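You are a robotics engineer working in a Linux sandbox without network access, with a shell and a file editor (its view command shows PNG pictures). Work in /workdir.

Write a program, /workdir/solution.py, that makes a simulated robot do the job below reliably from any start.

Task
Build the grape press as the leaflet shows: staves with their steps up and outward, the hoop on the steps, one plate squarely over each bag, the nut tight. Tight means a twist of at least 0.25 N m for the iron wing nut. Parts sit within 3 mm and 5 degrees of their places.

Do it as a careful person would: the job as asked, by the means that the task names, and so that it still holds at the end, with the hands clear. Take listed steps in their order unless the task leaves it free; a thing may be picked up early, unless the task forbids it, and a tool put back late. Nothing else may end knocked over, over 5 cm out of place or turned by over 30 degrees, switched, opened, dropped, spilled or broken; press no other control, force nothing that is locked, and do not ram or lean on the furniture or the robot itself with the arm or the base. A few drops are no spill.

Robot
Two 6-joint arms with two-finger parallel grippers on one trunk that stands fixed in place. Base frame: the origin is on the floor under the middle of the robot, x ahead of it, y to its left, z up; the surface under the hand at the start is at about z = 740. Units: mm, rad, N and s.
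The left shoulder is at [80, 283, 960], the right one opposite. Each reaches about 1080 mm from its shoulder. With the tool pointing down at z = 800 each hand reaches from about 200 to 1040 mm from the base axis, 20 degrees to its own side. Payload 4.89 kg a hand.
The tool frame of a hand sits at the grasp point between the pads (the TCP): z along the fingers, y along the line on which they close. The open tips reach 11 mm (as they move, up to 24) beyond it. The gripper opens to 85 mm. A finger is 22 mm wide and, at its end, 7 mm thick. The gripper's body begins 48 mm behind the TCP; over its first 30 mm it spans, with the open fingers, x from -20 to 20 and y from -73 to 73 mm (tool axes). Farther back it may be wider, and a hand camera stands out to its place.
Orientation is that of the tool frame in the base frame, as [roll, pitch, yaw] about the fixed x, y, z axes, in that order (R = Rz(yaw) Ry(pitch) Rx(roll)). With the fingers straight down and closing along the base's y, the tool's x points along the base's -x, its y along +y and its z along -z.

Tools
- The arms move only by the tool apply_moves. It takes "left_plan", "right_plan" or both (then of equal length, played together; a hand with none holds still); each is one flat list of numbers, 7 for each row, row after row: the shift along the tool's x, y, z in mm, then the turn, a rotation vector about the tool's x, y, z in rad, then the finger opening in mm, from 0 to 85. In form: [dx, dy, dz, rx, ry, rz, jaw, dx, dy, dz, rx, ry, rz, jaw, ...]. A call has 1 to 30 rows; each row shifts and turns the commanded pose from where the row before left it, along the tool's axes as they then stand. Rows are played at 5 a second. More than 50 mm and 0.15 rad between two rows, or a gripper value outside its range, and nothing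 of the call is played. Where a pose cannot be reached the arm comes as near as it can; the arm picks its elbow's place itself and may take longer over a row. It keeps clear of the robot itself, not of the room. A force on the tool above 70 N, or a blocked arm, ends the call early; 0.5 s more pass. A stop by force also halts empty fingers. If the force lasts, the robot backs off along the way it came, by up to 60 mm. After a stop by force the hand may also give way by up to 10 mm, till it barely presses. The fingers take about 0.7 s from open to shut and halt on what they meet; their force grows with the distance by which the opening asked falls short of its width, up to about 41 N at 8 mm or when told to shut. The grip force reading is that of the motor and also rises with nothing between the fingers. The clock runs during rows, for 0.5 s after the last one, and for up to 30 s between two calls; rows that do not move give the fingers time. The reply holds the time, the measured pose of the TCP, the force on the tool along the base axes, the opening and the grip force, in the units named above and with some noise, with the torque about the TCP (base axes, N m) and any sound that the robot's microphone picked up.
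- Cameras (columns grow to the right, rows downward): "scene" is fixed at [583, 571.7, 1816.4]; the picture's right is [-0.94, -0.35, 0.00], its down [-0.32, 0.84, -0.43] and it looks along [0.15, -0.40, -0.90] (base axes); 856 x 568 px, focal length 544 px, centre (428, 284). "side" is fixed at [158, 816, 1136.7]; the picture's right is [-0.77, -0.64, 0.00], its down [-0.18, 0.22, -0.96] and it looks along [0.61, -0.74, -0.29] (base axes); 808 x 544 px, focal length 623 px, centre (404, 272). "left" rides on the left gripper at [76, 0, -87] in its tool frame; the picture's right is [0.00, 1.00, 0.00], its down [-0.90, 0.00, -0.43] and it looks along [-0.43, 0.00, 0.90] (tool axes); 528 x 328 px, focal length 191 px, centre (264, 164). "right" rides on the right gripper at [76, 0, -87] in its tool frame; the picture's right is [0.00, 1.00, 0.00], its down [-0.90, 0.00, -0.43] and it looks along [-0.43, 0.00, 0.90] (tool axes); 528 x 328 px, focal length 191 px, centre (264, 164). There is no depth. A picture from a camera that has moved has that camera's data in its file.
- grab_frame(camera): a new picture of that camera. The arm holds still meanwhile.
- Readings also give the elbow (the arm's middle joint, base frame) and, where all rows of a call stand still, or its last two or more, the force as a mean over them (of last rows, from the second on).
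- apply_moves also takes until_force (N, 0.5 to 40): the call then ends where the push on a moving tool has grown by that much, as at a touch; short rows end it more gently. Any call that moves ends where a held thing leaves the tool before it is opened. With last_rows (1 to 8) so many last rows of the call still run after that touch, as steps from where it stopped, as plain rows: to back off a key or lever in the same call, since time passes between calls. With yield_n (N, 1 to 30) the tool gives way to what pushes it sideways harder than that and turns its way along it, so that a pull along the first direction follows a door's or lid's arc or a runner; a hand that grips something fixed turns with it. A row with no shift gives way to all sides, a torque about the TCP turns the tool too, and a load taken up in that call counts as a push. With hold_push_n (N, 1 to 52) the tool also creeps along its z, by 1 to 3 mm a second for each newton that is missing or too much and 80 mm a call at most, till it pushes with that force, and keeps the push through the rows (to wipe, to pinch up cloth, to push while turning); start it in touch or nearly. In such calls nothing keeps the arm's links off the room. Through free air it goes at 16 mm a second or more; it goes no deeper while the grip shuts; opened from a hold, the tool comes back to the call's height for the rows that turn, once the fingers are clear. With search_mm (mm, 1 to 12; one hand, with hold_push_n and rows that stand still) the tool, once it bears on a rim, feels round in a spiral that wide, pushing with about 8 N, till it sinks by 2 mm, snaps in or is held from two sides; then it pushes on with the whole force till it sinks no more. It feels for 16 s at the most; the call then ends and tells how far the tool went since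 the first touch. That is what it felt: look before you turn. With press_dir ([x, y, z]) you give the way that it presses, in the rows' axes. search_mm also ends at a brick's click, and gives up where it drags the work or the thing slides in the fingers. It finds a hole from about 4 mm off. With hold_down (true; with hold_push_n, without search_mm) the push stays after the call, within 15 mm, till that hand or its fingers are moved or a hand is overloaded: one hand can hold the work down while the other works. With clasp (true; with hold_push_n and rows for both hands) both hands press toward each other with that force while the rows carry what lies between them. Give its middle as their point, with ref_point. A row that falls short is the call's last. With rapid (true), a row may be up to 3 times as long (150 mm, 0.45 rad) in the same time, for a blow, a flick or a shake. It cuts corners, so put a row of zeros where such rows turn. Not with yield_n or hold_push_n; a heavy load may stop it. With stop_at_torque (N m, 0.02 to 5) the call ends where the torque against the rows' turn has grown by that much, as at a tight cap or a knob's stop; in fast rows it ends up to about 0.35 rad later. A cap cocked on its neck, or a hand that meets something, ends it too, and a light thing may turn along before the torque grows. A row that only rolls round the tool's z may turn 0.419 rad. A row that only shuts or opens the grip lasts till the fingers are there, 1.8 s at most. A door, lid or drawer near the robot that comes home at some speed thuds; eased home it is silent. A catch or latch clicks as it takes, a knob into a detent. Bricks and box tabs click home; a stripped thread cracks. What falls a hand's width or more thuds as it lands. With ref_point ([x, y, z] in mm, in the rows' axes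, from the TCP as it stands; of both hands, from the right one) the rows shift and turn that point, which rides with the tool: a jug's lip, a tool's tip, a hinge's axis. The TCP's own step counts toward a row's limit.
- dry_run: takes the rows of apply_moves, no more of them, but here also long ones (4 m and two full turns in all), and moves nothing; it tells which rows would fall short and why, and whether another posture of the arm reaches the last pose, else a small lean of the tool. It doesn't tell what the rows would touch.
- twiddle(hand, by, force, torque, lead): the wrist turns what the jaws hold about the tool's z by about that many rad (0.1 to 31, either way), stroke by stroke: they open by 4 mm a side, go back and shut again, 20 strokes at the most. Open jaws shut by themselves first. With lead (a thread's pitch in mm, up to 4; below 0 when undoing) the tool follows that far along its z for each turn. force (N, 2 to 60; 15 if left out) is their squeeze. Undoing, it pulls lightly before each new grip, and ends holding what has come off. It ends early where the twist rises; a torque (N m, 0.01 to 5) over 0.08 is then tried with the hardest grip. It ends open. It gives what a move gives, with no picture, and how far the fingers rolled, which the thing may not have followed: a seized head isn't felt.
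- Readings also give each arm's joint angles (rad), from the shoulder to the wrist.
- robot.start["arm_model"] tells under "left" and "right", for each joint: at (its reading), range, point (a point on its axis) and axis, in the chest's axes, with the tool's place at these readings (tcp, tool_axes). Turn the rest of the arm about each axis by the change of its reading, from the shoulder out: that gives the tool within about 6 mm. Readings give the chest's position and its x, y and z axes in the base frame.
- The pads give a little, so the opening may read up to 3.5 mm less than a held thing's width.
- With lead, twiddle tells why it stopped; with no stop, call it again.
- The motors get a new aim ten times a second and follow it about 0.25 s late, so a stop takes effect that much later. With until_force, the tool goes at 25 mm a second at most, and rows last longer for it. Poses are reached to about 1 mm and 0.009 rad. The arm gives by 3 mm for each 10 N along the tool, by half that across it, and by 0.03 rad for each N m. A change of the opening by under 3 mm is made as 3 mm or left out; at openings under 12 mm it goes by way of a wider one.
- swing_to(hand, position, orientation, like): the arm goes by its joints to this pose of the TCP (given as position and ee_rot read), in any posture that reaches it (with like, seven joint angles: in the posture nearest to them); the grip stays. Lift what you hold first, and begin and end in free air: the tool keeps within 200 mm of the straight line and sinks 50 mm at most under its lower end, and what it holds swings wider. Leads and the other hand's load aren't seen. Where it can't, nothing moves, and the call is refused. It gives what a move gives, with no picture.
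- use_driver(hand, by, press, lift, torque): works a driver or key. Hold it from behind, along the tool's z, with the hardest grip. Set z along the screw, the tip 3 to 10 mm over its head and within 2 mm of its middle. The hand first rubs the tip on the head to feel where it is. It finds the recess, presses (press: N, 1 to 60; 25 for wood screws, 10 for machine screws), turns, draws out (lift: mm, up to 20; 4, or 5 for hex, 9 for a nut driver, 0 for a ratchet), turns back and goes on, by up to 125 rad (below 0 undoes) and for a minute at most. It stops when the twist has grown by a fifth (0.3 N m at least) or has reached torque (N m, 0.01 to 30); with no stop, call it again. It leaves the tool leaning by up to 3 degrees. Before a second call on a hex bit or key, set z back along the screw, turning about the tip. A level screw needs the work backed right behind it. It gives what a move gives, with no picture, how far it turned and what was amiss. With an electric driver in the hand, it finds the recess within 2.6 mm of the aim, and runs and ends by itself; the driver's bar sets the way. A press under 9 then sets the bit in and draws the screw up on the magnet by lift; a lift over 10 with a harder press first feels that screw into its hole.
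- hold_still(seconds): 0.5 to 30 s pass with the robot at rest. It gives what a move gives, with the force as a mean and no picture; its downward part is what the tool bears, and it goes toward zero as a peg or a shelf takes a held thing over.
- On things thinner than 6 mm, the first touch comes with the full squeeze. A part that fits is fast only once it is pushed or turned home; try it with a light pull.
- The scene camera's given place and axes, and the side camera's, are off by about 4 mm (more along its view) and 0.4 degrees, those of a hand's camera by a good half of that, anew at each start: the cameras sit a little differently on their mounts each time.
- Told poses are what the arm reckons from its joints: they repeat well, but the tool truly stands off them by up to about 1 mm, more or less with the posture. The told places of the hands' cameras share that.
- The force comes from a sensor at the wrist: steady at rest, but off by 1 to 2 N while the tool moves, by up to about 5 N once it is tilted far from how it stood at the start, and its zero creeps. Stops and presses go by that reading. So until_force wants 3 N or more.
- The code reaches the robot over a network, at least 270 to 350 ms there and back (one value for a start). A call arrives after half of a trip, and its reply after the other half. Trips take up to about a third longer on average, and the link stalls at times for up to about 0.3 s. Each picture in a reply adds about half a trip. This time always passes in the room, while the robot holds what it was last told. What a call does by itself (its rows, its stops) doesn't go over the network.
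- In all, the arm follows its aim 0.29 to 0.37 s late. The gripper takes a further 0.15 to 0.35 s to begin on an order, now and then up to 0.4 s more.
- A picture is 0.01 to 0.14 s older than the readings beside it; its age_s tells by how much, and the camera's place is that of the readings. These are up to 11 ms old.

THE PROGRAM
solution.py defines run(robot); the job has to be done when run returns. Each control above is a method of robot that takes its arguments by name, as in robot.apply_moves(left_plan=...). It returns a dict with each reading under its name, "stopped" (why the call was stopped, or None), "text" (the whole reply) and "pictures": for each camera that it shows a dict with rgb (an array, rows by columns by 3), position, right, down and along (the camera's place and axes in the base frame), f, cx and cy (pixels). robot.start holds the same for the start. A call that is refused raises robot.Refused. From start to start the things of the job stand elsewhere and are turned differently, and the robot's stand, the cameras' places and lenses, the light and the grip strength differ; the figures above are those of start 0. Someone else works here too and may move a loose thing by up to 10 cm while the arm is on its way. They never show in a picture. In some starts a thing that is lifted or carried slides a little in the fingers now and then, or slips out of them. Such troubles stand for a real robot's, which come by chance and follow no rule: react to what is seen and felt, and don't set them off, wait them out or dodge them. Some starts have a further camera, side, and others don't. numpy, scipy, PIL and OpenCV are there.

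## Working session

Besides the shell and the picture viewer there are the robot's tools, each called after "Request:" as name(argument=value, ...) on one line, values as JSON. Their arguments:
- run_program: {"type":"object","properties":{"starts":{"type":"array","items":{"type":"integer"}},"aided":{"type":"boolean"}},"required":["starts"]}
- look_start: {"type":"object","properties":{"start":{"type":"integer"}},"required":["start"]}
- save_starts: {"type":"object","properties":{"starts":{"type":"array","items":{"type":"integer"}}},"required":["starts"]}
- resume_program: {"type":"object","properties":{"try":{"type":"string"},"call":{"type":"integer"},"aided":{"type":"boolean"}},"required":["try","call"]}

Start 0 reads:
t: 0.0
left_position: [570.3, 357.4, 1145.4]
left_ee_rot: [3.141, 0.0, 3.142]
left_force: [0.0, 0.0, 0.0]
left_wrist_torque: [0.0, 0.0, 0.0]
left_gripper_width: 85.2
left_grasp_force: 0.1
left_joint angles: [-0.141, 0.01, 0.0, 1.555, 1.564, 1.571, -0.141]
left_elbow: [65.2, 414.1, 1385.0]
right_position: [619.5, -210.2, 1085.4]
right_ee_rot: [-3.14, 0.0, 3.141]
right_force: [0.0, 0.0, 0.0]
right_wrist_torque: [0.0, 0.0, 0.0]
right_gripper_width: 85.2
right_grasp_force: 0.0
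right_joint angles: [0.133, 0.222, 0.0, 1.47, 1.691, 1.571, 0.134]
right_elbow: [151.1, -401.0, 1375.0]
chest position: [-0.1, -0.0, 960.1]
chest axes: [[1.0, -0.0002, 0.0], [0.0002, 1.0, 0.0], [0.0, 0.0, 1.0]]
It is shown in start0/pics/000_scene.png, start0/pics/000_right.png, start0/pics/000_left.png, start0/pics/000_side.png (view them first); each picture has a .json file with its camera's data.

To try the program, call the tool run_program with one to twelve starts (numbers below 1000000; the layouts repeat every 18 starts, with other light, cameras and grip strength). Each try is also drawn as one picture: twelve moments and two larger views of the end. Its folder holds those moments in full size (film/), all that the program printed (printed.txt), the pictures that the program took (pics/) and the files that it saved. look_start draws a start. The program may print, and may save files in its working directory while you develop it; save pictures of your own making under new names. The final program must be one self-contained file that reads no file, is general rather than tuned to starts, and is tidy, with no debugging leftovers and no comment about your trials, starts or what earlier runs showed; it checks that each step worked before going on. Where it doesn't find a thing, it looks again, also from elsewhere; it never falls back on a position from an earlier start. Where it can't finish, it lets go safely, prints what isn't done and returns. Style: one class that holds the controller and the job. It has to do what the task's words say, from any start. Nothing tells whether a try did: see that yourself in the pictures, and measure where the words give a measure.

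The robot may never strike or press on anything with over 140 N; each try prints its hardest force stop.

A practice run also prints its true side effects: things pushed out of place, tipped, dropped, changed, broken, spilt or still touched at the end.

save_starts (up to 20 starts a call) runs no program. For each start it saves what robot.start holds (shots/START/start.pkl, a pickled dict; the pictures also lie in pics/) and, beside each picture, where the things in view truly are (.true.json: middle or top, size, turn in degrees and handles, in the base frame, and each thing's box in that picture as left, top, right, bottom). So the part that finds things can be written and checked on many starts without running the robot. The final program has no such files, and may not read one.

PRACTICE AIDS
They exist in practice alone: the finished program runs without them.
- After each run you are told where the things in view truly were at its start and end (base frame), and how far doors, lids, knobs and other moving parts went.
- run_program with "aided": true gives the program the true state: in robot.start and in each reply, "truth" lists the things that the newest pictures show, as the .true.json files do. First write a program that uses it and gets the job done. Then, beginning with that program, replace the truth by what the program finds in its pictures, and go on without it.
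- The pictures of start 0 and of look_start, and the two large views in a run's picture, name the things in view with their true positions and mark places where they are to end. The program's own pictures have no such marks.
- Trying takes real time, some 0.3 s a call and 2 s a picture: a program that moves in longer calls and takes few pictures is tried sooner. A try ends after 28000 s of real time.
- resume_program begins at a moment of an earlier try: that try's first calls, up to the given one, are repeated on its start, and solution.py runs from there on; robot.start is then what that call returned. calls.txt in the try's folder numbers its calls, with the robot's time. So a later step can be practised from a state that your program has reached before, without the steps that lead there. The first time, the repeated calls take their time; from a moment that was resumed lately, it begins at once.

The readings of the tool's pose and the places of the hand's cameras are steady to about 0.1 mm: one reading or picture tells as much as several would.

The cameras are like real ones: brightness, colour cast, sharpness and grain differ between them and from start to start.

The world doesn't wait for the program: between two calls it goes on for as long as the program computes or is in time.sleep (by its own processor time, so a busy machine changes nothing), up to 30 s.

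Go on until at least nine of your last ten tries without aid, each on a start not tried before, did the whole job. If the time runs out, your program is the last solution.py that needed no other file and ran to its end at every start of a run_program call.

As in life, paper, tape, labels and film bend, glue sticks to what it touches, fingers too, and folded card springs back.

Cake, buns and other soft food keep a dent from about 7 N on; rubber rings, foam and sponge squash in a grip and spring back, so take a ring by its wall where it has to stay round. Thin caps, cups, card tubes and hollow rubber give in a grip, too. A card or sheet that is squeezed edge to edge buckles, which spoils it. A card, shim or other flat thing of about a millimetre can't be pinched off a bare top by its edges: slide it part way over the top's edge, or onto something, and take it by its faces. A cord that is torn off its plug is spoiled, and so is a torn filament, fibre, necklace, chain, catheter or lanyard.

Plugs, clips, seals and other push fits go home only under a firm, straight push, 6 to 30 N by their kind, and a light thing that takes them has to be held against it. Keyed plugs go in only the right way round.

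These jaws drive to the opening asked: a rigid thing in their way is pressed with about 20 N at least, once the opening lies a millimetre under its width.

```bash
cd /workdir; ls -laR . | head -60; cat start0/pics/*.json; nproc; free -g; python3 -V
```

```text
.:
total 16
drwxr-xr-x  4 agent agent 4096 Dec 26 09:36 .
drwxr-xr-x 22 root  root  4096 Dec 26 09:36 ..
drwxr-xr-x  2 agent agent 4096 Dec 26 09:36 pics
drwxr-xr-x  3 agent agent 4096 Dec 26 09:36 start0

./pics:
total 8
drwxr-xr-x 2 agent agent 4096 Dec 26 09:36 .
drwxr-xr-x 4 agent agent 4096 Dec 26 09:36 ..

./start0:
total 12
drwxr-xr-x 3 agent agent 4096 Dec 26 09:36 .
drwxr-xr-x 4 agent agent 4096 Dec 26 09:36 ..
drwxr-xr-x 2 agent agent 4096 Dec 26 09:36 pics

./start0/pics:
total 2008
drwxr-xr-x 2 agent agent   4096 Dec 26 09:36 .
drwxr-xr-x 3 agent agent   4096 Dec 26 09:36 ..
-rw-r--r-- 1 agent agent    193 Jan  1  1970 000_left.json
-rw-r--r-- 1 agent agent 250924 Jan  1  1970 000_left.png
-rw-r--r-- 1 agent agent    195 Jan  1  1970 000_right.json
-rw-r--r-- 1 agent agent 277976 Jan  1  1970 000_right.png
-rw-r--r-- 1 agent agent    196 Jan  1  1970 000_scene.json
-rw-r--r-- 1 agent agent 762983 Jan  1  1970 000_scene.png
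-rw-r--r-- 1 agent agent    197 Jan  1  1970 000_side.json
-rw-r--r-- 1 agent agent 732828 Jan  1  1970 000_side.png
{"position": [494.8, 357.2, 1232.8], "right": [-0.0011, 1.0, -0.0018], "down": [0.9024, 0.0017, 0.431], "along": [0.431, -0.0012, -0.9024], "f": 191.3, "cx": 264.0, "cy": 164.0, "age_s": 0.086}{"position": [544.0, -209.4, 1172.7], "right": [0.0002, 1.0, -0.0029], "down": [0.9025, 0.0011, 0.4307], "along": [0.4307, -0.0027, -0.9025], "f": 191.3, "cx": 264.0, "cy": 164.0, "age_s": 0.095}{"position": [583.0, 571.7, 1816.4], "right": [-0.9355, -0.3534, 0.0], "down": [-0.3186, 0.8434, -0.4327], "along": [0.1529, -0.4047, -0.9016], "f": 544.1, "cx": 428.0, "cy": 284.0, "age_s": 0.11}{"position": [158.0, 816.0, 1136.7], "right": [-0.7695, -0.6386, 0.0], "down": [-0.1829, 0.2204, -0.9581], "along": [0.6119, -0.7373, -0.2864], "f": 623.1, "cx": 404.0, "cy": 272.0, "age_s": 0.096}2
               total        used        free      shared  buff/cache   available
Mem:               3           0           3           0           0           3
Swap:              0           0           0
Python 3.13.15
```

View /workdir/start0/pics/000_scene.png

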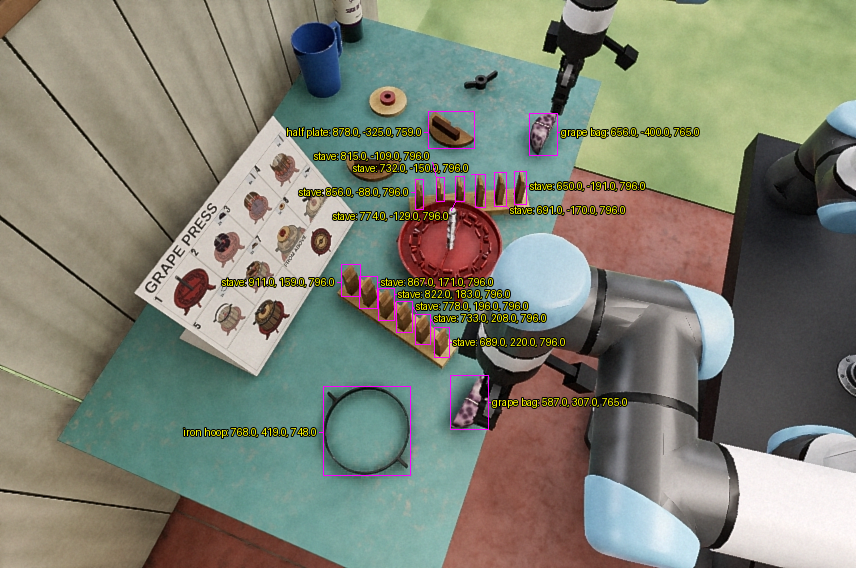

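View /workdir/start0/pics/000_side.png

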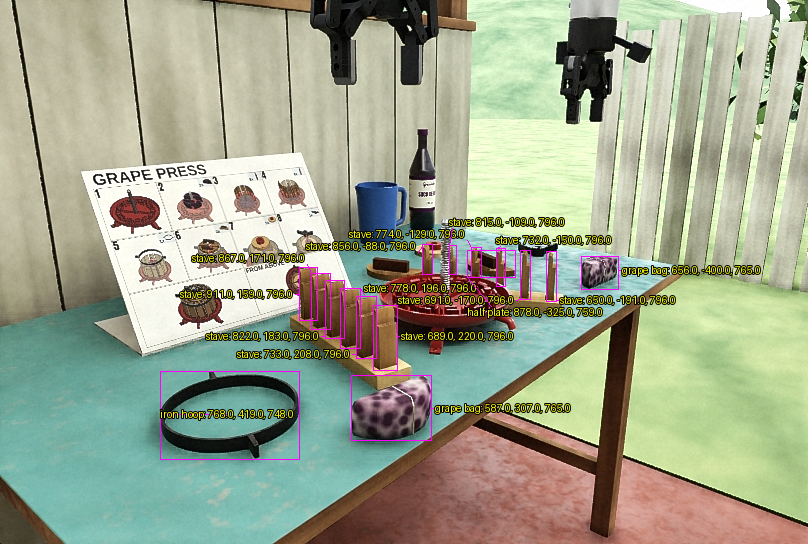

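View /workdir/start0/pics/000_left.png

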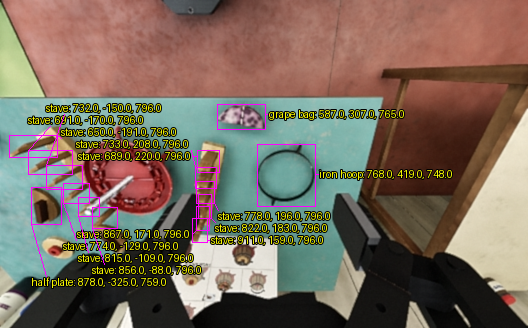

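View /workdir/start0/pics/000_right.png

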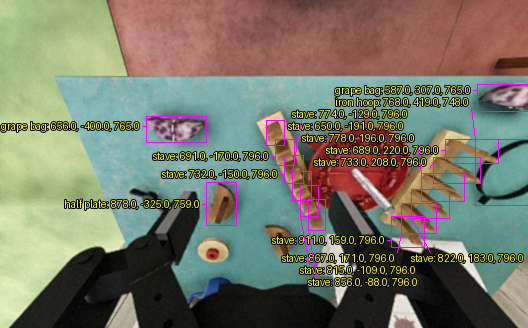

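Request:
save_starts(starts=[0,1,2,3,4,5,6,7,8,9,10,11,12,13,14,15,16,17])

```text
shots/0: start.pkl, pics/000_scene.true.json, pics/000_right.true.json, pics/000_left.true.json, pics/000_side.true.json
shots/1: start.pkl, pics/000_scene.true.json, pics/000_right.true.json, pics/000_left.true.json, pics/000_side.true.json
shots/2: start.pkl, pics/000_scene.true.json, pics/000_right.true.json, pics/000_left.true.json, pics/000_side.true.json
shots/3: start.pkl, pics/000_scene.true.json, pics/000_right.true.json, pics/000_left.true.json, pics/000_side.true.json
shots/4: start.pkl, pics/000_scene.true.json, pics/000_right.true.json, pics/000_left.true.json, pics/000_side.true.json
shots/5: start.pkl, pics/000_scene.true.json, pics/000_right.true.json, pics/000_left.true.json, pics/000_side.true.json
shots/6: start.pkl, pics/000_scene.true.json, pics/000_right.true.json, pics/000_left.true.json, pics/000_side.true.json
shots/7: start.pkl, pics/000_scene.true.json, pics/000_right.true.json, pics/000_left.true.json, pics/000_side.true.json
shots/8: start.pkl, pics/000_scene.true.json, pics/000_right.true.json, pics/000_left.true.json, pics/000_side.true.json
shots/9: start.pkl, pics/000_scene.true.json, pics/000_right.true.json, pics/000_left.true.json, pics/000_side.true.json
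shots/10: start.pkl, pics/000_scene.true.json, pics/000_right.true.json, pics/000_left.true.json, pics/000_side.true.json
shots/11: start.pkl, pics/000_scene.true.json, pics/000_right.true.json, pics/000_left.true.json, pics/000_side.true.json
shots/12: start.pkl, pics/000_scene.true.json, pics/000_right.true.json, pics/000_left.true.json, pics/000_side.true.json
shots/13: start.pkl, pics/000_scene.true.json, pics/000_right.true.json, pics/000_left.true.json, pics/000_side.true.json
shots/14: start.pkl, pics/000_scene.true.json, pics/000_right.true.json, pics/000_left.true.json, pics/000_side.true.json
shots/15: start.pkl, pics/000_scene.true.json, pics/000_right.true.json, pics/000_left.true.json, pics/000_side.true.json
shots/16: start.pkl, pics/000_scene.true.json, pics/000_right.true.json, pics/000_left.true.json, pics/000_side.true.json
shots/17: start.pkl, pics/000_scene.true.json, pics/000_right.true.json, pics/000_left.true.json, pics/000_side.true.json
```

Request:
look_start(start=1)

```text
t: 0.0
left_position: [529.5, 332.0, 1107.0]
left_ee_rot: [3.14, 0.002, -3.141]
left_force: [0.0, 0.0, 0.0]
left_wrist_torque: [0.0, 0.0, 0.0]
left_gripper_width: 85.1
left_grasp_force: 0.1
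left_joint angles: [-0.098, -0.075, 0.0, 1.735, 1.662, 1.573, -0.098]
left_elbow: [29.0, 410.0, 1384.0]
right_position: [547.2, -121.3, 1128.8]
right_ee_rot: [3.14, 0.002, -3.142]
right_force: [0.0, 0.0, 0.0]
right_wrist_torque: [0.0, 0.0, 0.0]
right_gripper_width: 85.1
right_grasp_force: 0.1
right_joint angles: [0.312, 0.148, 0.0, 1.447, 1.597, 1.571, 0.312]
right_elbow: [118.0, -394.2, 1380.0]
chest position: [-0.0, 0.2, 960.1]
chest axes: [[1.0, 0.0, 0.0], [0.0, 1.0, 0.0], [0.0, 0.0, 1.0]]
pictures: runs/002_start1/pics/000_scene.png, runs/002_start1/pics/000_right.png, runs/002_start1/pics/000_left.png, runs/002_start1/pics/000_side.png
```

```bash
cd /workdir; ls shots/0 shots/0/pics; python3 -c "
import json
for c in ['scene','side','left','right']:
    d=json.load(open(f'shots/0/pics/000_{c}.true.json'))
    print(c)
    for x in (d if isinstance(d,list) else [d]): print('  ',x)
"
python3 -c "
import pickle
d=pickle.load(open('shots/0/start.pkl','rb'))
for k,v in d.items():
    if k=='pictures':
        for c,p in v.items(): print(c,{a:(b.shape if hasattr(b,'shape') else b) for a,b in p.items()})
    else: print(k,repr(v))
"; pip list 2>/dev/null
```

```text
shots/0:
pics
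start.pkl

shots/0/pics:
000_left.json
000_left.png
000_left.true.json
000_right.json
000_right.png
000_right.true.json
000_scene.json
000_scene.png
000_scene.true.json
000_side.json
000_side.png
000_side.true.json
scene
   {'time_s': 0.0, 'things': [{'name': 'stave', 'centre': [689.0, 220.0, 796.0], 'size': [14.0, 29.0, 100.0], 'yaw': 165.0, 'tilt': 0, 'foot_top_z': [746.0, 846.0], 'box': [434, 327, 449, 357]}, {'name': 'stave', 'centre': [733.0, 208.0, 796.0], 'size': [14.0, 29.0, 100.0], 'yaw': 165.0, 'tilt': 0, 'foot_top_z': [746.0, 846.0], 'box': [415, 314, 430, 344]}, {'name': 'stave', 'centre': [778.0, 196.0, 796.0], 'size': [14.0, 29.0, 100.0], 'yaw': 165.0, 'tilt': 0, 'foot_top_z': [746.0, 846.0], 'box': [396, 301, 412, 332]}, {'name': 'stave', 'centre': [822.0, 183.0, 796.0], 'size': [14.0, 29.0, 100.0], 'yaw': 165.0, 'tilt': 0, 'foot_top_z': [746.0, 846.0], 'box': [378, 288, 394, 320]}, {'name': 'stave', 'centre': [867.0, 171.0, 796.0], 'size': [14.0, 29.0, 100.0], 'yaw': 165.0, 'tilt': 0, 'foot_top_z': [746.0, 846.0], 'box': [359, 276, 377, 308]}, {'name': 'stave', 'centre': [911.0, 159.0, 796.0], 'size': [14.0, 29.0, 100.0], 'yaw': 165.0, 'tilt': 0, 'foot_top_z': [746.0, 846.0], 'box': [341, 264, 360, 296]}, {'name': 'stave', 'centre': [650.0, -191.0, 796.0], 'size': [14.0, 29.0, 100.0], 'yaw': -154.0, 'tilt': 0, 'foot_top_z': [746.0, 846.0], 'box': [514, 171, 526, 204]}, {'name': 'stave', 'centre': [691.0, -170.0, 796.0], 'size': [14.0, 29.0, 100.0], 'yaw': -154.0, 'tilt': 0, 'foot_top_z': [746.0, 846.0], 'box': [494, 172, 506, 206]}, {'name': 'stave', 'centre': [732.0, -150.0, 796.0], 'size': [14.0, 29.0, 100.0], 'yaw': -154.0, 'tilt': 0, 'foot_top_z': [746.0, 846.0], 'box': [475, 174, 485, 207]}, {'name': 'stave', 'centre': [774.0, -129.0, 796.0], 'size':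 [14.0, 29.0, 100.0], 'yaw': -154.0, 'tilt': 0, 'foot_top_z': [746.0, 846.0], 'box': [455, 176, 464, 201]}, {'name': 'stave', 'centre': [815.0, -109.0, 796.0], 'size': [14.0, 29.0, 100.0], 'yaw': -154.0, 'tilt': 0, 'foot_top_z': [746.0, 846.0], 'box': [436, 177, 444, 201]}, {'name': 'stave', 'centre': [856.0, -88.0, 796.0], 'size': [14.0, 29.0, 100.0], 'yaw': -154.0, 'tilt': 0, 'foot_top_z': [746.0, 846.0], 'box': [415, 179, 423, 209]}, {'name': 'iron hoop', 'centre': [768.0, 419.0, 748.0], 'size': [212.0, 165.0, 17.0], 'yaw': -21.0, 'tilt': 0, 'foot_top_z': [740.0, 757.0], 'box': [323, 386, 410, 475]}, {'name': 'grape bag', 'centre': [587.0, 307.0, 765.0], 'size': [119.0, 44.0, 50.0], 'yaw': 79.0, 'tilt': 0, 'foot_top_z': [740.0, 790.0], 'box': [450, 375, 488, 429]}, {'name': 'half plate', 'centre': [878.0, -325.0, 759.0], 'size': [133.0, 66.0, 38.0], 'yaw': -21.0, 'tilt': 0, 'foot_top_z': [740.0, 778.0], 'box': [428, 111, 474, 148]}, {'name': 'grape bag', 'centre': [656.0, -400.0, 765.0], 'size': [119.0, 44.0, 50.0], 'yaw': -96.0, 'tilt': 0, 'foot_top_z': [740.0, 790.0], 'box': [529, 113, 557, 155]}]}
side
   {'time_s': 0.0, 'things': [{'name': 'stave', 'centre': [689.0, 220.0, 796.0], 'size': [14.0, 29.0, 100.0], 'yaw': 165.0, 'tilt': 0, 'foot_top_z': [746.0, 846.0], 'box': [373, 305, 397, 370]}, {'name': 'stave', 'centre': [733.0, 208.0, 796.0], 'size': [14.0, 29.0, 100.0], 'yaw': 165.0, 'tilt': 0, 'foot_top_z': [746.0, 846.0], 'box': [356, 296, 376, 358]}, {'name': 'stave', 'centre': [778.0, 196.0, 796.0], 'size': [14.0, 29.0, 100.0], 'yaw': 165.0, 'tilt': 0, 'foot_top_z': [746.0, 846.0], 'box': [340, 288, 360, 348]}, {'name': 'stave', 'centre': [822.0, 183.0, 796.0], 'size': [14.0, 29.0, 100.0], 'yaw': 165.0, 'tilt': 0, 'foot_top_z': [746.0, 846.0], 'box': [325, 280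, 344, 338]}, {'name': 'stave', 'centre': [867.0, 171.0, 796.0], 'size': [14.0, 29.0, 100.0], 'yaw': 165.0, 'tilt': 0, 'foot_top_z': [746.0, 846.0], 'box': [311, 273, 330, 329]}, {'name': 'stave', 'centre': [911.0, 159.0, 796.0], 'size': [14.0, 29.0, 100.0], 'yaw': 165.0, 'tilt': 0, 'foot_top_z': [746.0, 846.0], 'box': [299, 267, 317, 320]}, {'name': 'stave', 'centre': [650.0, -191.0, 796.0], 'size': [14.0, 29.0, 100.0], 'yaw': -154.0, 'tilt': 0, 'foot_top_z': [746.0, 846.0], 'box': [546, 251, 556, 301]}, {'name': 'stave', 'centre': [691.0, -170.0, 796.0], 'size': [14.0, 29.0, 100.0], 'yaw': -154.0, 'tilt': 0, 'foot_top_z': [746.0, 846.0], 'box': [520, 250, 530, 299]}, {'name': 'stave', 'centre': [732.0, -150.0, 796.0], 'size': [14.0, 29.0, 100.0], 'yaw': -154.0, 'tilt': 0, 'foot_top_z': [746.0, 846.0], 'box': [496, 248, 505, 286]}, {'name': 'stave', 'centre': [774.0, -129.0, 796.0], 'size': [14.0, 29.0, 100.0], 'yaw': -154.0, 'tilt': 0, 'foot_top_z': [746.0, 846.0], 'box': [471, 247, 481, 277]}, {'name': 'stave', 'centre': [815.0, -109.0, 796.0], 'size': [14.0, 29.0, 100.0], 'yaw': -154.0, 'tilt': 0, 'foot_top_z': [746.0, 846.0], 'box': [449, 245, 456, 274]}, {'name': 'stave', 'centre': [856.0, -88.0, 796.0], 'size': [14.0, 29.0, 100.0], 'yaw': -154.0, 'tilt': 0, 'foot_top_z': [746.0, 846.0], 'box': [422, 244, 432, 274]}, {'name': 'iron hoop', 'centre': [768.0, 419.0, 748.0], 'size': [212.0, 165.0, 17.0], 'yaw': -21.0, 'tilt': 0, 'foot_top_z': [740.0, 757.0], 'box': [160, 371, 299, 459]}, {'name': 'grape bag', 'centre': [587.0, 307.0, 765.0], 'size': [119.0, 44.0, 50.0], 'yaw': 79.0, 'tilt': 0, 'foot_top_z': [740.0, 790.0], 'box': [351, 375, 431, 440]}, {'name': 'half plate', 'centre': [878.0, -325.0, 759.0], 'size': [133.0, 66.0, 38.0], 'yaw': -21.0, 'tilt': 0, 'foot_top_z':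 [740.0, 778.0], 'box': [467, 250, 515, 277]}, {'name': 'grape bag', 'centre': [656.0, -400.0, 765.0], 'size': [119.0, 44.0, 50.0], 'yaw': -96.0, 'tilt': 0, 'foot_top_z': [740.0, 790.0], 'box': [581, 256, 618, 289]}]}
left
   {'time_s': 0.0, 'things': [{'name': 'stave', 'centre': [689.0, 220.0, 796.0], 'size': [14.0, 29.0, 100.0], 'yaw': 165.0, 'tilt': 0, 'foot_top_z': [746.0, 846.0], 'box': [197, 150, 219, 172]}, {'name': 'stave', 'centre': [733.0, 208.0, 796.0], 'size': [14.0, 29.0, 100.0], 'yaw': 165.0, 'tilt': 0, 'foot_top_z': [746.0, 846.0], 'box': [195, 167, 216, 188]}, {'name': 'stave', 'centre': [778.0, 196.0, 796.0], 'size': [14.0, 29.0, 100.0], 'yaw': 165.0, 'tilt': 0, 'foot_top_z': [746.0, 846.0], 'box': [196, 181, 214, 203]}, {'name': 'stave', 'centre': [822.0, 183.0, 796.0], 'size': [14.0, 29.0, 100.0], 'yaw': 165.0, 'tilt': 0, 'foot_top_z': [746.0, 846.0], 'box': [198, 194, 211, 218]}, {'name': 'stave', 'centre': [867.0, 171.0, 796.0], 'size': [14.0, 29.0, 100.0], 'yaw': 165.0, 'tilt': 0, 'foot_top_z': [746.0, 846.0], 'box': [196, 206, 209, 230]}, {'name': 'stave', 'centre': [911.0, 159.0, 796.0], 'size': [14.0, 29.0, 100.0], 'yaw': 165.0, 'tilt': 0, 'foot_top_z': [746.0, 846.0], 'box': [192, 218, 207, 242]}, {'name': 'stave', 'centre': [650.0, -191.0, 796.0], 'size': [14.0, 29.0, 100.0], 'yaw': -154.0, 'tilt': 0, 'foot_top_z': [746.0, 846.0], 'box': [9, 135, 57, 157]}, {'name': 'stave', 'centre': [691.0, -170.0, 796.0], 'size': [14.0, 29.0, 100.0], 'yaw': -154.0, 'tilt': 0, 'foot_top_z': [746.0, 846.0], 'box': [28, 150, 72, 174]}, {'name': 'stave', 'centre': [732.0, -150.0, 796.0], 'size': [14.0, 29.0, 100.0], 'yaw': -154.0, 'tilt': 0, 'foot_top_z': [746.0, 846.0], 'box': [46, 165, 82, 189]}, {'name': 'stave', 'centre': [774.0, -129.0, 796.0], 'size': [14.0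, 29.0, 100.0], 'yaw': -154.0, 'tilt': 0, 'foot_top_z': [746.0, 846.0], 'box': [63, 183, 89, 203]}, {'name': 'stave', 'centre': [815.0, -109.0, 796.0], 'size': [14.0, 29.0, 100.0], 'yaw': -154.0, 'tilt': 0, 'foot_top_z': [746.0, 846.0], 'box': [78, 197, 99, 216]}, {'name': 'stave', 'centre': [856.0, -88.0, 796.0], 'size': [14.0, 29.0, 100.0], 'yaw': -154.0, 'tilt': 0, 'foot_top_z': [746.0, 846.0], 'box': [92, 207, 117, 228]}, {'name': 'iron hoop', 'centre': [768.0, 419.0, 748.0], 'size': [212.0, 165.0, 17.0], 'yaw': -21.0, 'tilt': 0, 'foot_top_z': [740.0, 757.0], 'box': [257, 144, 315, 206]}, {'name': 'grape bag', 'centre': [587.0, 307.0, 765.0], 'size': [119.0, 44.0, 50.0], 'yaw': 79.0, 'tilt': 0, 'foot_top_z': [740.0, 790.0], 'box': [217, 104, 265, 129]}, {'name': 'half plate', 'centre': [878.0, -325.0, 759.0], 'size': [133.0, 66.0, 38.0], 'yaw': -21.0, 'tilt': 0, 'foot_top_z': [740.0, 778.0], 'box': [31, 187, 61, 224]}, {'name': 'grape bag', 'centre': [656.0, -400.0, 765.0], 'size': [119.0, 44.0, 50.0], 'yaw': -96.0, 'tilt': 0, 'foot_top_z': [740.0, 790.0]}]}
right
   {'time_s': 0.0, 'things': [{'name': 'stave', 'centre': [689.0, 220.0, 796.0], 'size': [14.0, 29.0, 100.0], 'yaw': 165.0, 'tilt': 0, 'foot_top_z': [746.0, 846.0], 'box': [445, 139, 498, 163]}, {'name': 'stave', 'centre': [733.0, 208.0, 796.0], 'size': [14.0, 29.0, 100.0], 'yaw': 165.0, 'tilt': 0, 'foot_top_z': [746.0, 846.0], 'box': [433, 157, 480, 183]}, {'name': 'stave', 'centre': [778.0, 196.0, 796.0], 'size': [14.0, 29.0, 100.0], 'yaw': 165.0, 'tilt': 0, 'foot_top_z': [746.0, 846.0], 'box': [421, 173, 464, 201]}, {'name': 'stave', 'centre': [822.0, 183.0, 796.0], 'size': [14.0, 29.0, 100.0], 'yaw': 165.0, 'tilt': 0, 'foot_top_z': [746.0, 846.0], 'box': [411, 189, 449, 218]}, {'name': 'stave', 'centre':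 [867.0, 171.0, 796.0], 'size': [14.0, 29.0, 100.0], 'yaw': 165.0, 'tilt': 0, 'foot_top_z': [746.0, 846.0], 'box': [401, 203, 436, 233]}, {'name': 'stave', 'centre': [911.0, 159.0, 796.0], 'size': [14.0, 29.0, 100.0], 'yaw': 165.0, 'tilt': 0, 'foot_top_z': [746.0, 846.0], 'box': [391, 216, 424, 247]}, {'name': 'stave', 'centre': [650.0, -191.0, 796.0], 'size': [14.0, 29.0, 100.0], 'yaw': -154.0, 'tilt': 0, 'foot_top_z': [746.0, 846.0], 'box': [266, 120, 284, 145]}, {'name': 'stave', 'centre': [691.0, -170.0, 796.0], 'size': [14.0, 29.0, 100.0], 'yaw': -154.0, 'tilt': 0, 'foot_top_z': [746.0, 846.0], 'box': [275, 139, 294, 165]}, {'name': 'stave', 'centre': [732.0, -150.0, 796.0], 'size': [14.0, 29.0, 100.0], 'yaw': -154.0, 'tilt': 0, 'foot_top_z': [746.0, 846.0], 'box': [284, 155, 303, 183]}, {'name': 'stave', 'centre': [774.0, -129.0, 796.0], 'size': [14.0, 29.0, 100.0], 'yaw': -154.0, 'tilt': 0, 'foot_top_z': [746.0, 846.0], 'box': [292, 171, 311, 200]}, {'name': 'stave', 'centre': [815.0, -109.0, 796.0], 'size': [14.0, 29.0, 100.0], 'yaw': -154.0, 'tilt': 0, 'foot_top_z': [746.0, 846.0], 'box': [300, 185, 318, 216]}, {'name': 'stave', 'centre': [856.0, -88.0, 796.0], 'size': [14.0, 29.0, 100.0], 'yaw': -154.0, 'tilt': 0, 'foot_top_z': [746.0, 846.0], 'box': [308, 199, 325, 230]}, {'name': 'iron hoop', 'centre': [768.0, 419.0, 748.0], 'size': [212.0, 165.0, 17.0], 'yaw': -21.0, 'tilt': 0, 'foot_top_z': [740.0, 757.0], 'box': [475, 139, 528, 205]}, {'name': 'grape bag', 'centre': [587.0, 307.0, 765.0], 'size': [119.0, 44.0, 50.0], 'yaw': 79.0, 'tilt': 0, 'foot_top_z': [740.0, 790.0], 'box': [477, 84, 528, 111]}, {'name': 'half plate', 'centre': [878.0, -325.0, 759.0], 'size': [133.0, 66.0, 38.0], 'yaw': -21.0, 'tilt': 0, 'foot_top_z': [740.0, 778.0], 'box': [206, 182, 236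, 225]}, {'name': 'grape bag', 'centre': [656.0, -400.0, 765.0], 'size': [119.0, 44.0, 50.0], 'yaw': -96.0, 'tilt': 0, 'foot_top_z': [740.0, 790.0], 'box': [146, 116, 206, 142]}]}
stopped None
text 't: 0.0\nleft_position: [570.3, 357.4, 1145.4]\nleft_ee_rot: [3.141, 0.0, 3.142]\nleft_force: [0.0, 0.0, 0.0]\nleft_wrist_torque: [0.0, 0.0, 0.0]\nleft_gripper_width: 85.2\nleft_grasp_force: 0.1\nleft_joint angles: [-0.141, 0.01, 0.0, 1.555, 1.564, 1.571, -0.141]\nleft_elbow: [65.2, 414.1, 1385.0]\nright_position: [619.5, -210.2, 1085.4]\nright_ee_rot: [-3.14, 0.0, 3.141]\nright_force: [0.0, 0.0, 0.0]\nright_wrist_torque: [0.0, 0.0, 0.0]\nright_gripper_width: 85.2\nright_grasp_force: 0.0\nright_joint angles: [0.133, 0.222, 0.0, 1.47, 1.691, 1.571, 0.134]\nright_elbow: [151.1, -401.0, 1375.0]\nchest position: [-0.1, -0.0, 960.1]\nchest axes: [[1.0, -0.0002, 0.0], [0.0002, 1.0, 0.0], [0.0, 0.0, 1.0]]'
t 0.0
left_position [570.3, 357.4, 1145.4]
left_ee_rot [3.141, 0.0, 3.142]
left_force [0.0, 0.0, 0.0]
left_wrist_torque [0.0, 0.0, 0.0]
left_gripper_width 85.2
left_grasp_force 0.1
left_joint angles [-0.141, 0.01, 0.0, 1.555, 1.564, 1.571, -0.141]
left_elbow [65.2, 414.1, 1385.0]
right_position [619.5, -210.2, 1085.4]
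right_ee_rot [-3.14, 0.0, 3.141]
right_force [0.0, 0.0, 0.0]
right_wrist_torque [0.0, 0.0, 0.0]
right_gripper_width 85.2
right_grasp_force 0.0
right_joint angles [0.133, 0.222, 0.0, 1.47, 1.691, 1.571, 0.134]
right_elbow [151.1, -401.0, 1375.0]
chest position [-0.1, -0.0, 960.1]
chest axes [[1.0, -0.0002, 0.0], [0.0002, 1.0, 0.0], [0.0, 0.0, 1.0]]
scene {'position': (3,), 'right': (3,), 'down': (3,), 'along': (3,), 'f': 544.1, 'cx': 428.0, 'cy': 284.0, 'age_s': 0.11, 'rgb': (568, 856, 3)}
right {'position': (3,), 'right': (3,), 'down': (3,), 'along': (3,), 'f': 191.3, 'cx': 264.0, 'cy': 164.0, 'age_s': 0.095, 'rgb': (328, 528, 3)}
left {'position': (3,), 'right': (3,), 'down': (3,), 'along': (3,), 'f': 191.3, 'cx': 264.0, 'cy': 164.0, 'age_s': 0.086, 'rgb': (328, 528, 3)}
side {'position': (3,), 'right': (3,), 'down': (3,), 'along': (3,), 'f': 623.1, 'cx': 404.0, 'cy': 272.0, 'age_s': 0.096, 'rgb': (544, 808, 3)}
arm_model {'left': {'at': [-0.1419, 0.00995, 0.0, 1.55439, 1.56416, 1.57097, -0.14137], 'range': [[-2.96706, 2.96706], [-1.65806, 1.95477], [0.0, 0.0], [0.03491, 2.86234], [-1.15192, 4.76475], [-2.96706, 2.96706], [-3.05433, 3.05433]], 'point': [[60.0, 420.0, 0.0], [79.5, 283.4, 0.0], [79.5, 283.4, 0.0], [65.2, 413.7, 425.0], [453.2, 469.1, 427.6], [471.2, 343.4, 427.6], [570.2, 357.6, 327.5]], 'axis': [[0.0, 0.0, -1.0], [-0.1415, 0.9899, 0.0], [0.0, 0.0, 0.0], [-0.1415, 0.9899, 0.0], [0.1415, -0.9899, 0.0], [0.9899, 0.1415, -0.0001], [0.0002, -0.0002, 1.0]], 'slides': [False, False, False, False, False, False, False], 'tcp': [570.1, 357.6, 185.5], 'tool_axes': [[-1.0, -0.0006, 0.0002], [-0.0006, 1.0, 0.0002], [-0.0002, 0.0002, -1.0]]}, 'right': {'at': [0.13282, 0.22148, 0.0, 1.46974, 1.6907, 1.57167, 0.13352], 'range': [[-2.96706, 2.96706], [-1.65806, 1.95477],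 [0.0, 0.0], [0.03491, 2.86234], [-1.15192, 4.76475], [-2.96706, 2.96706], [-3.05433, 3.05433]], 'point': [[60.0, -420.0, 0.0], [41.7, -283.2, 0.0], [41.7, -283.2, 0.0], [151.6, -400.7, 414.6], [537.3, -349.1, 367.6], [520.5, -223.2, 367.6], [619.6, -210.1, 267.5]], 'axis': [[0.0, 0.0, 1.0], [-0.1325, 0.9912, 0.0], [0.0, 0.0, 0.0], [-0.1325, 0.9912, 0.0], [0.1325, -0.9912, 0.0], [-0.9912, -0.1325, 0.0006], [-0.0004, -0.0009, -1.0]], 'slides': [False, False, False, False, False, False, False], 'tcp': [619.5, -210.2, 125.4], 'tool_axes': [[-1.0, 0.0006, 0.0004], [0.0006, 1.0, -0.0009], [-0.0004, -0.0009, -1.0]]}}
```

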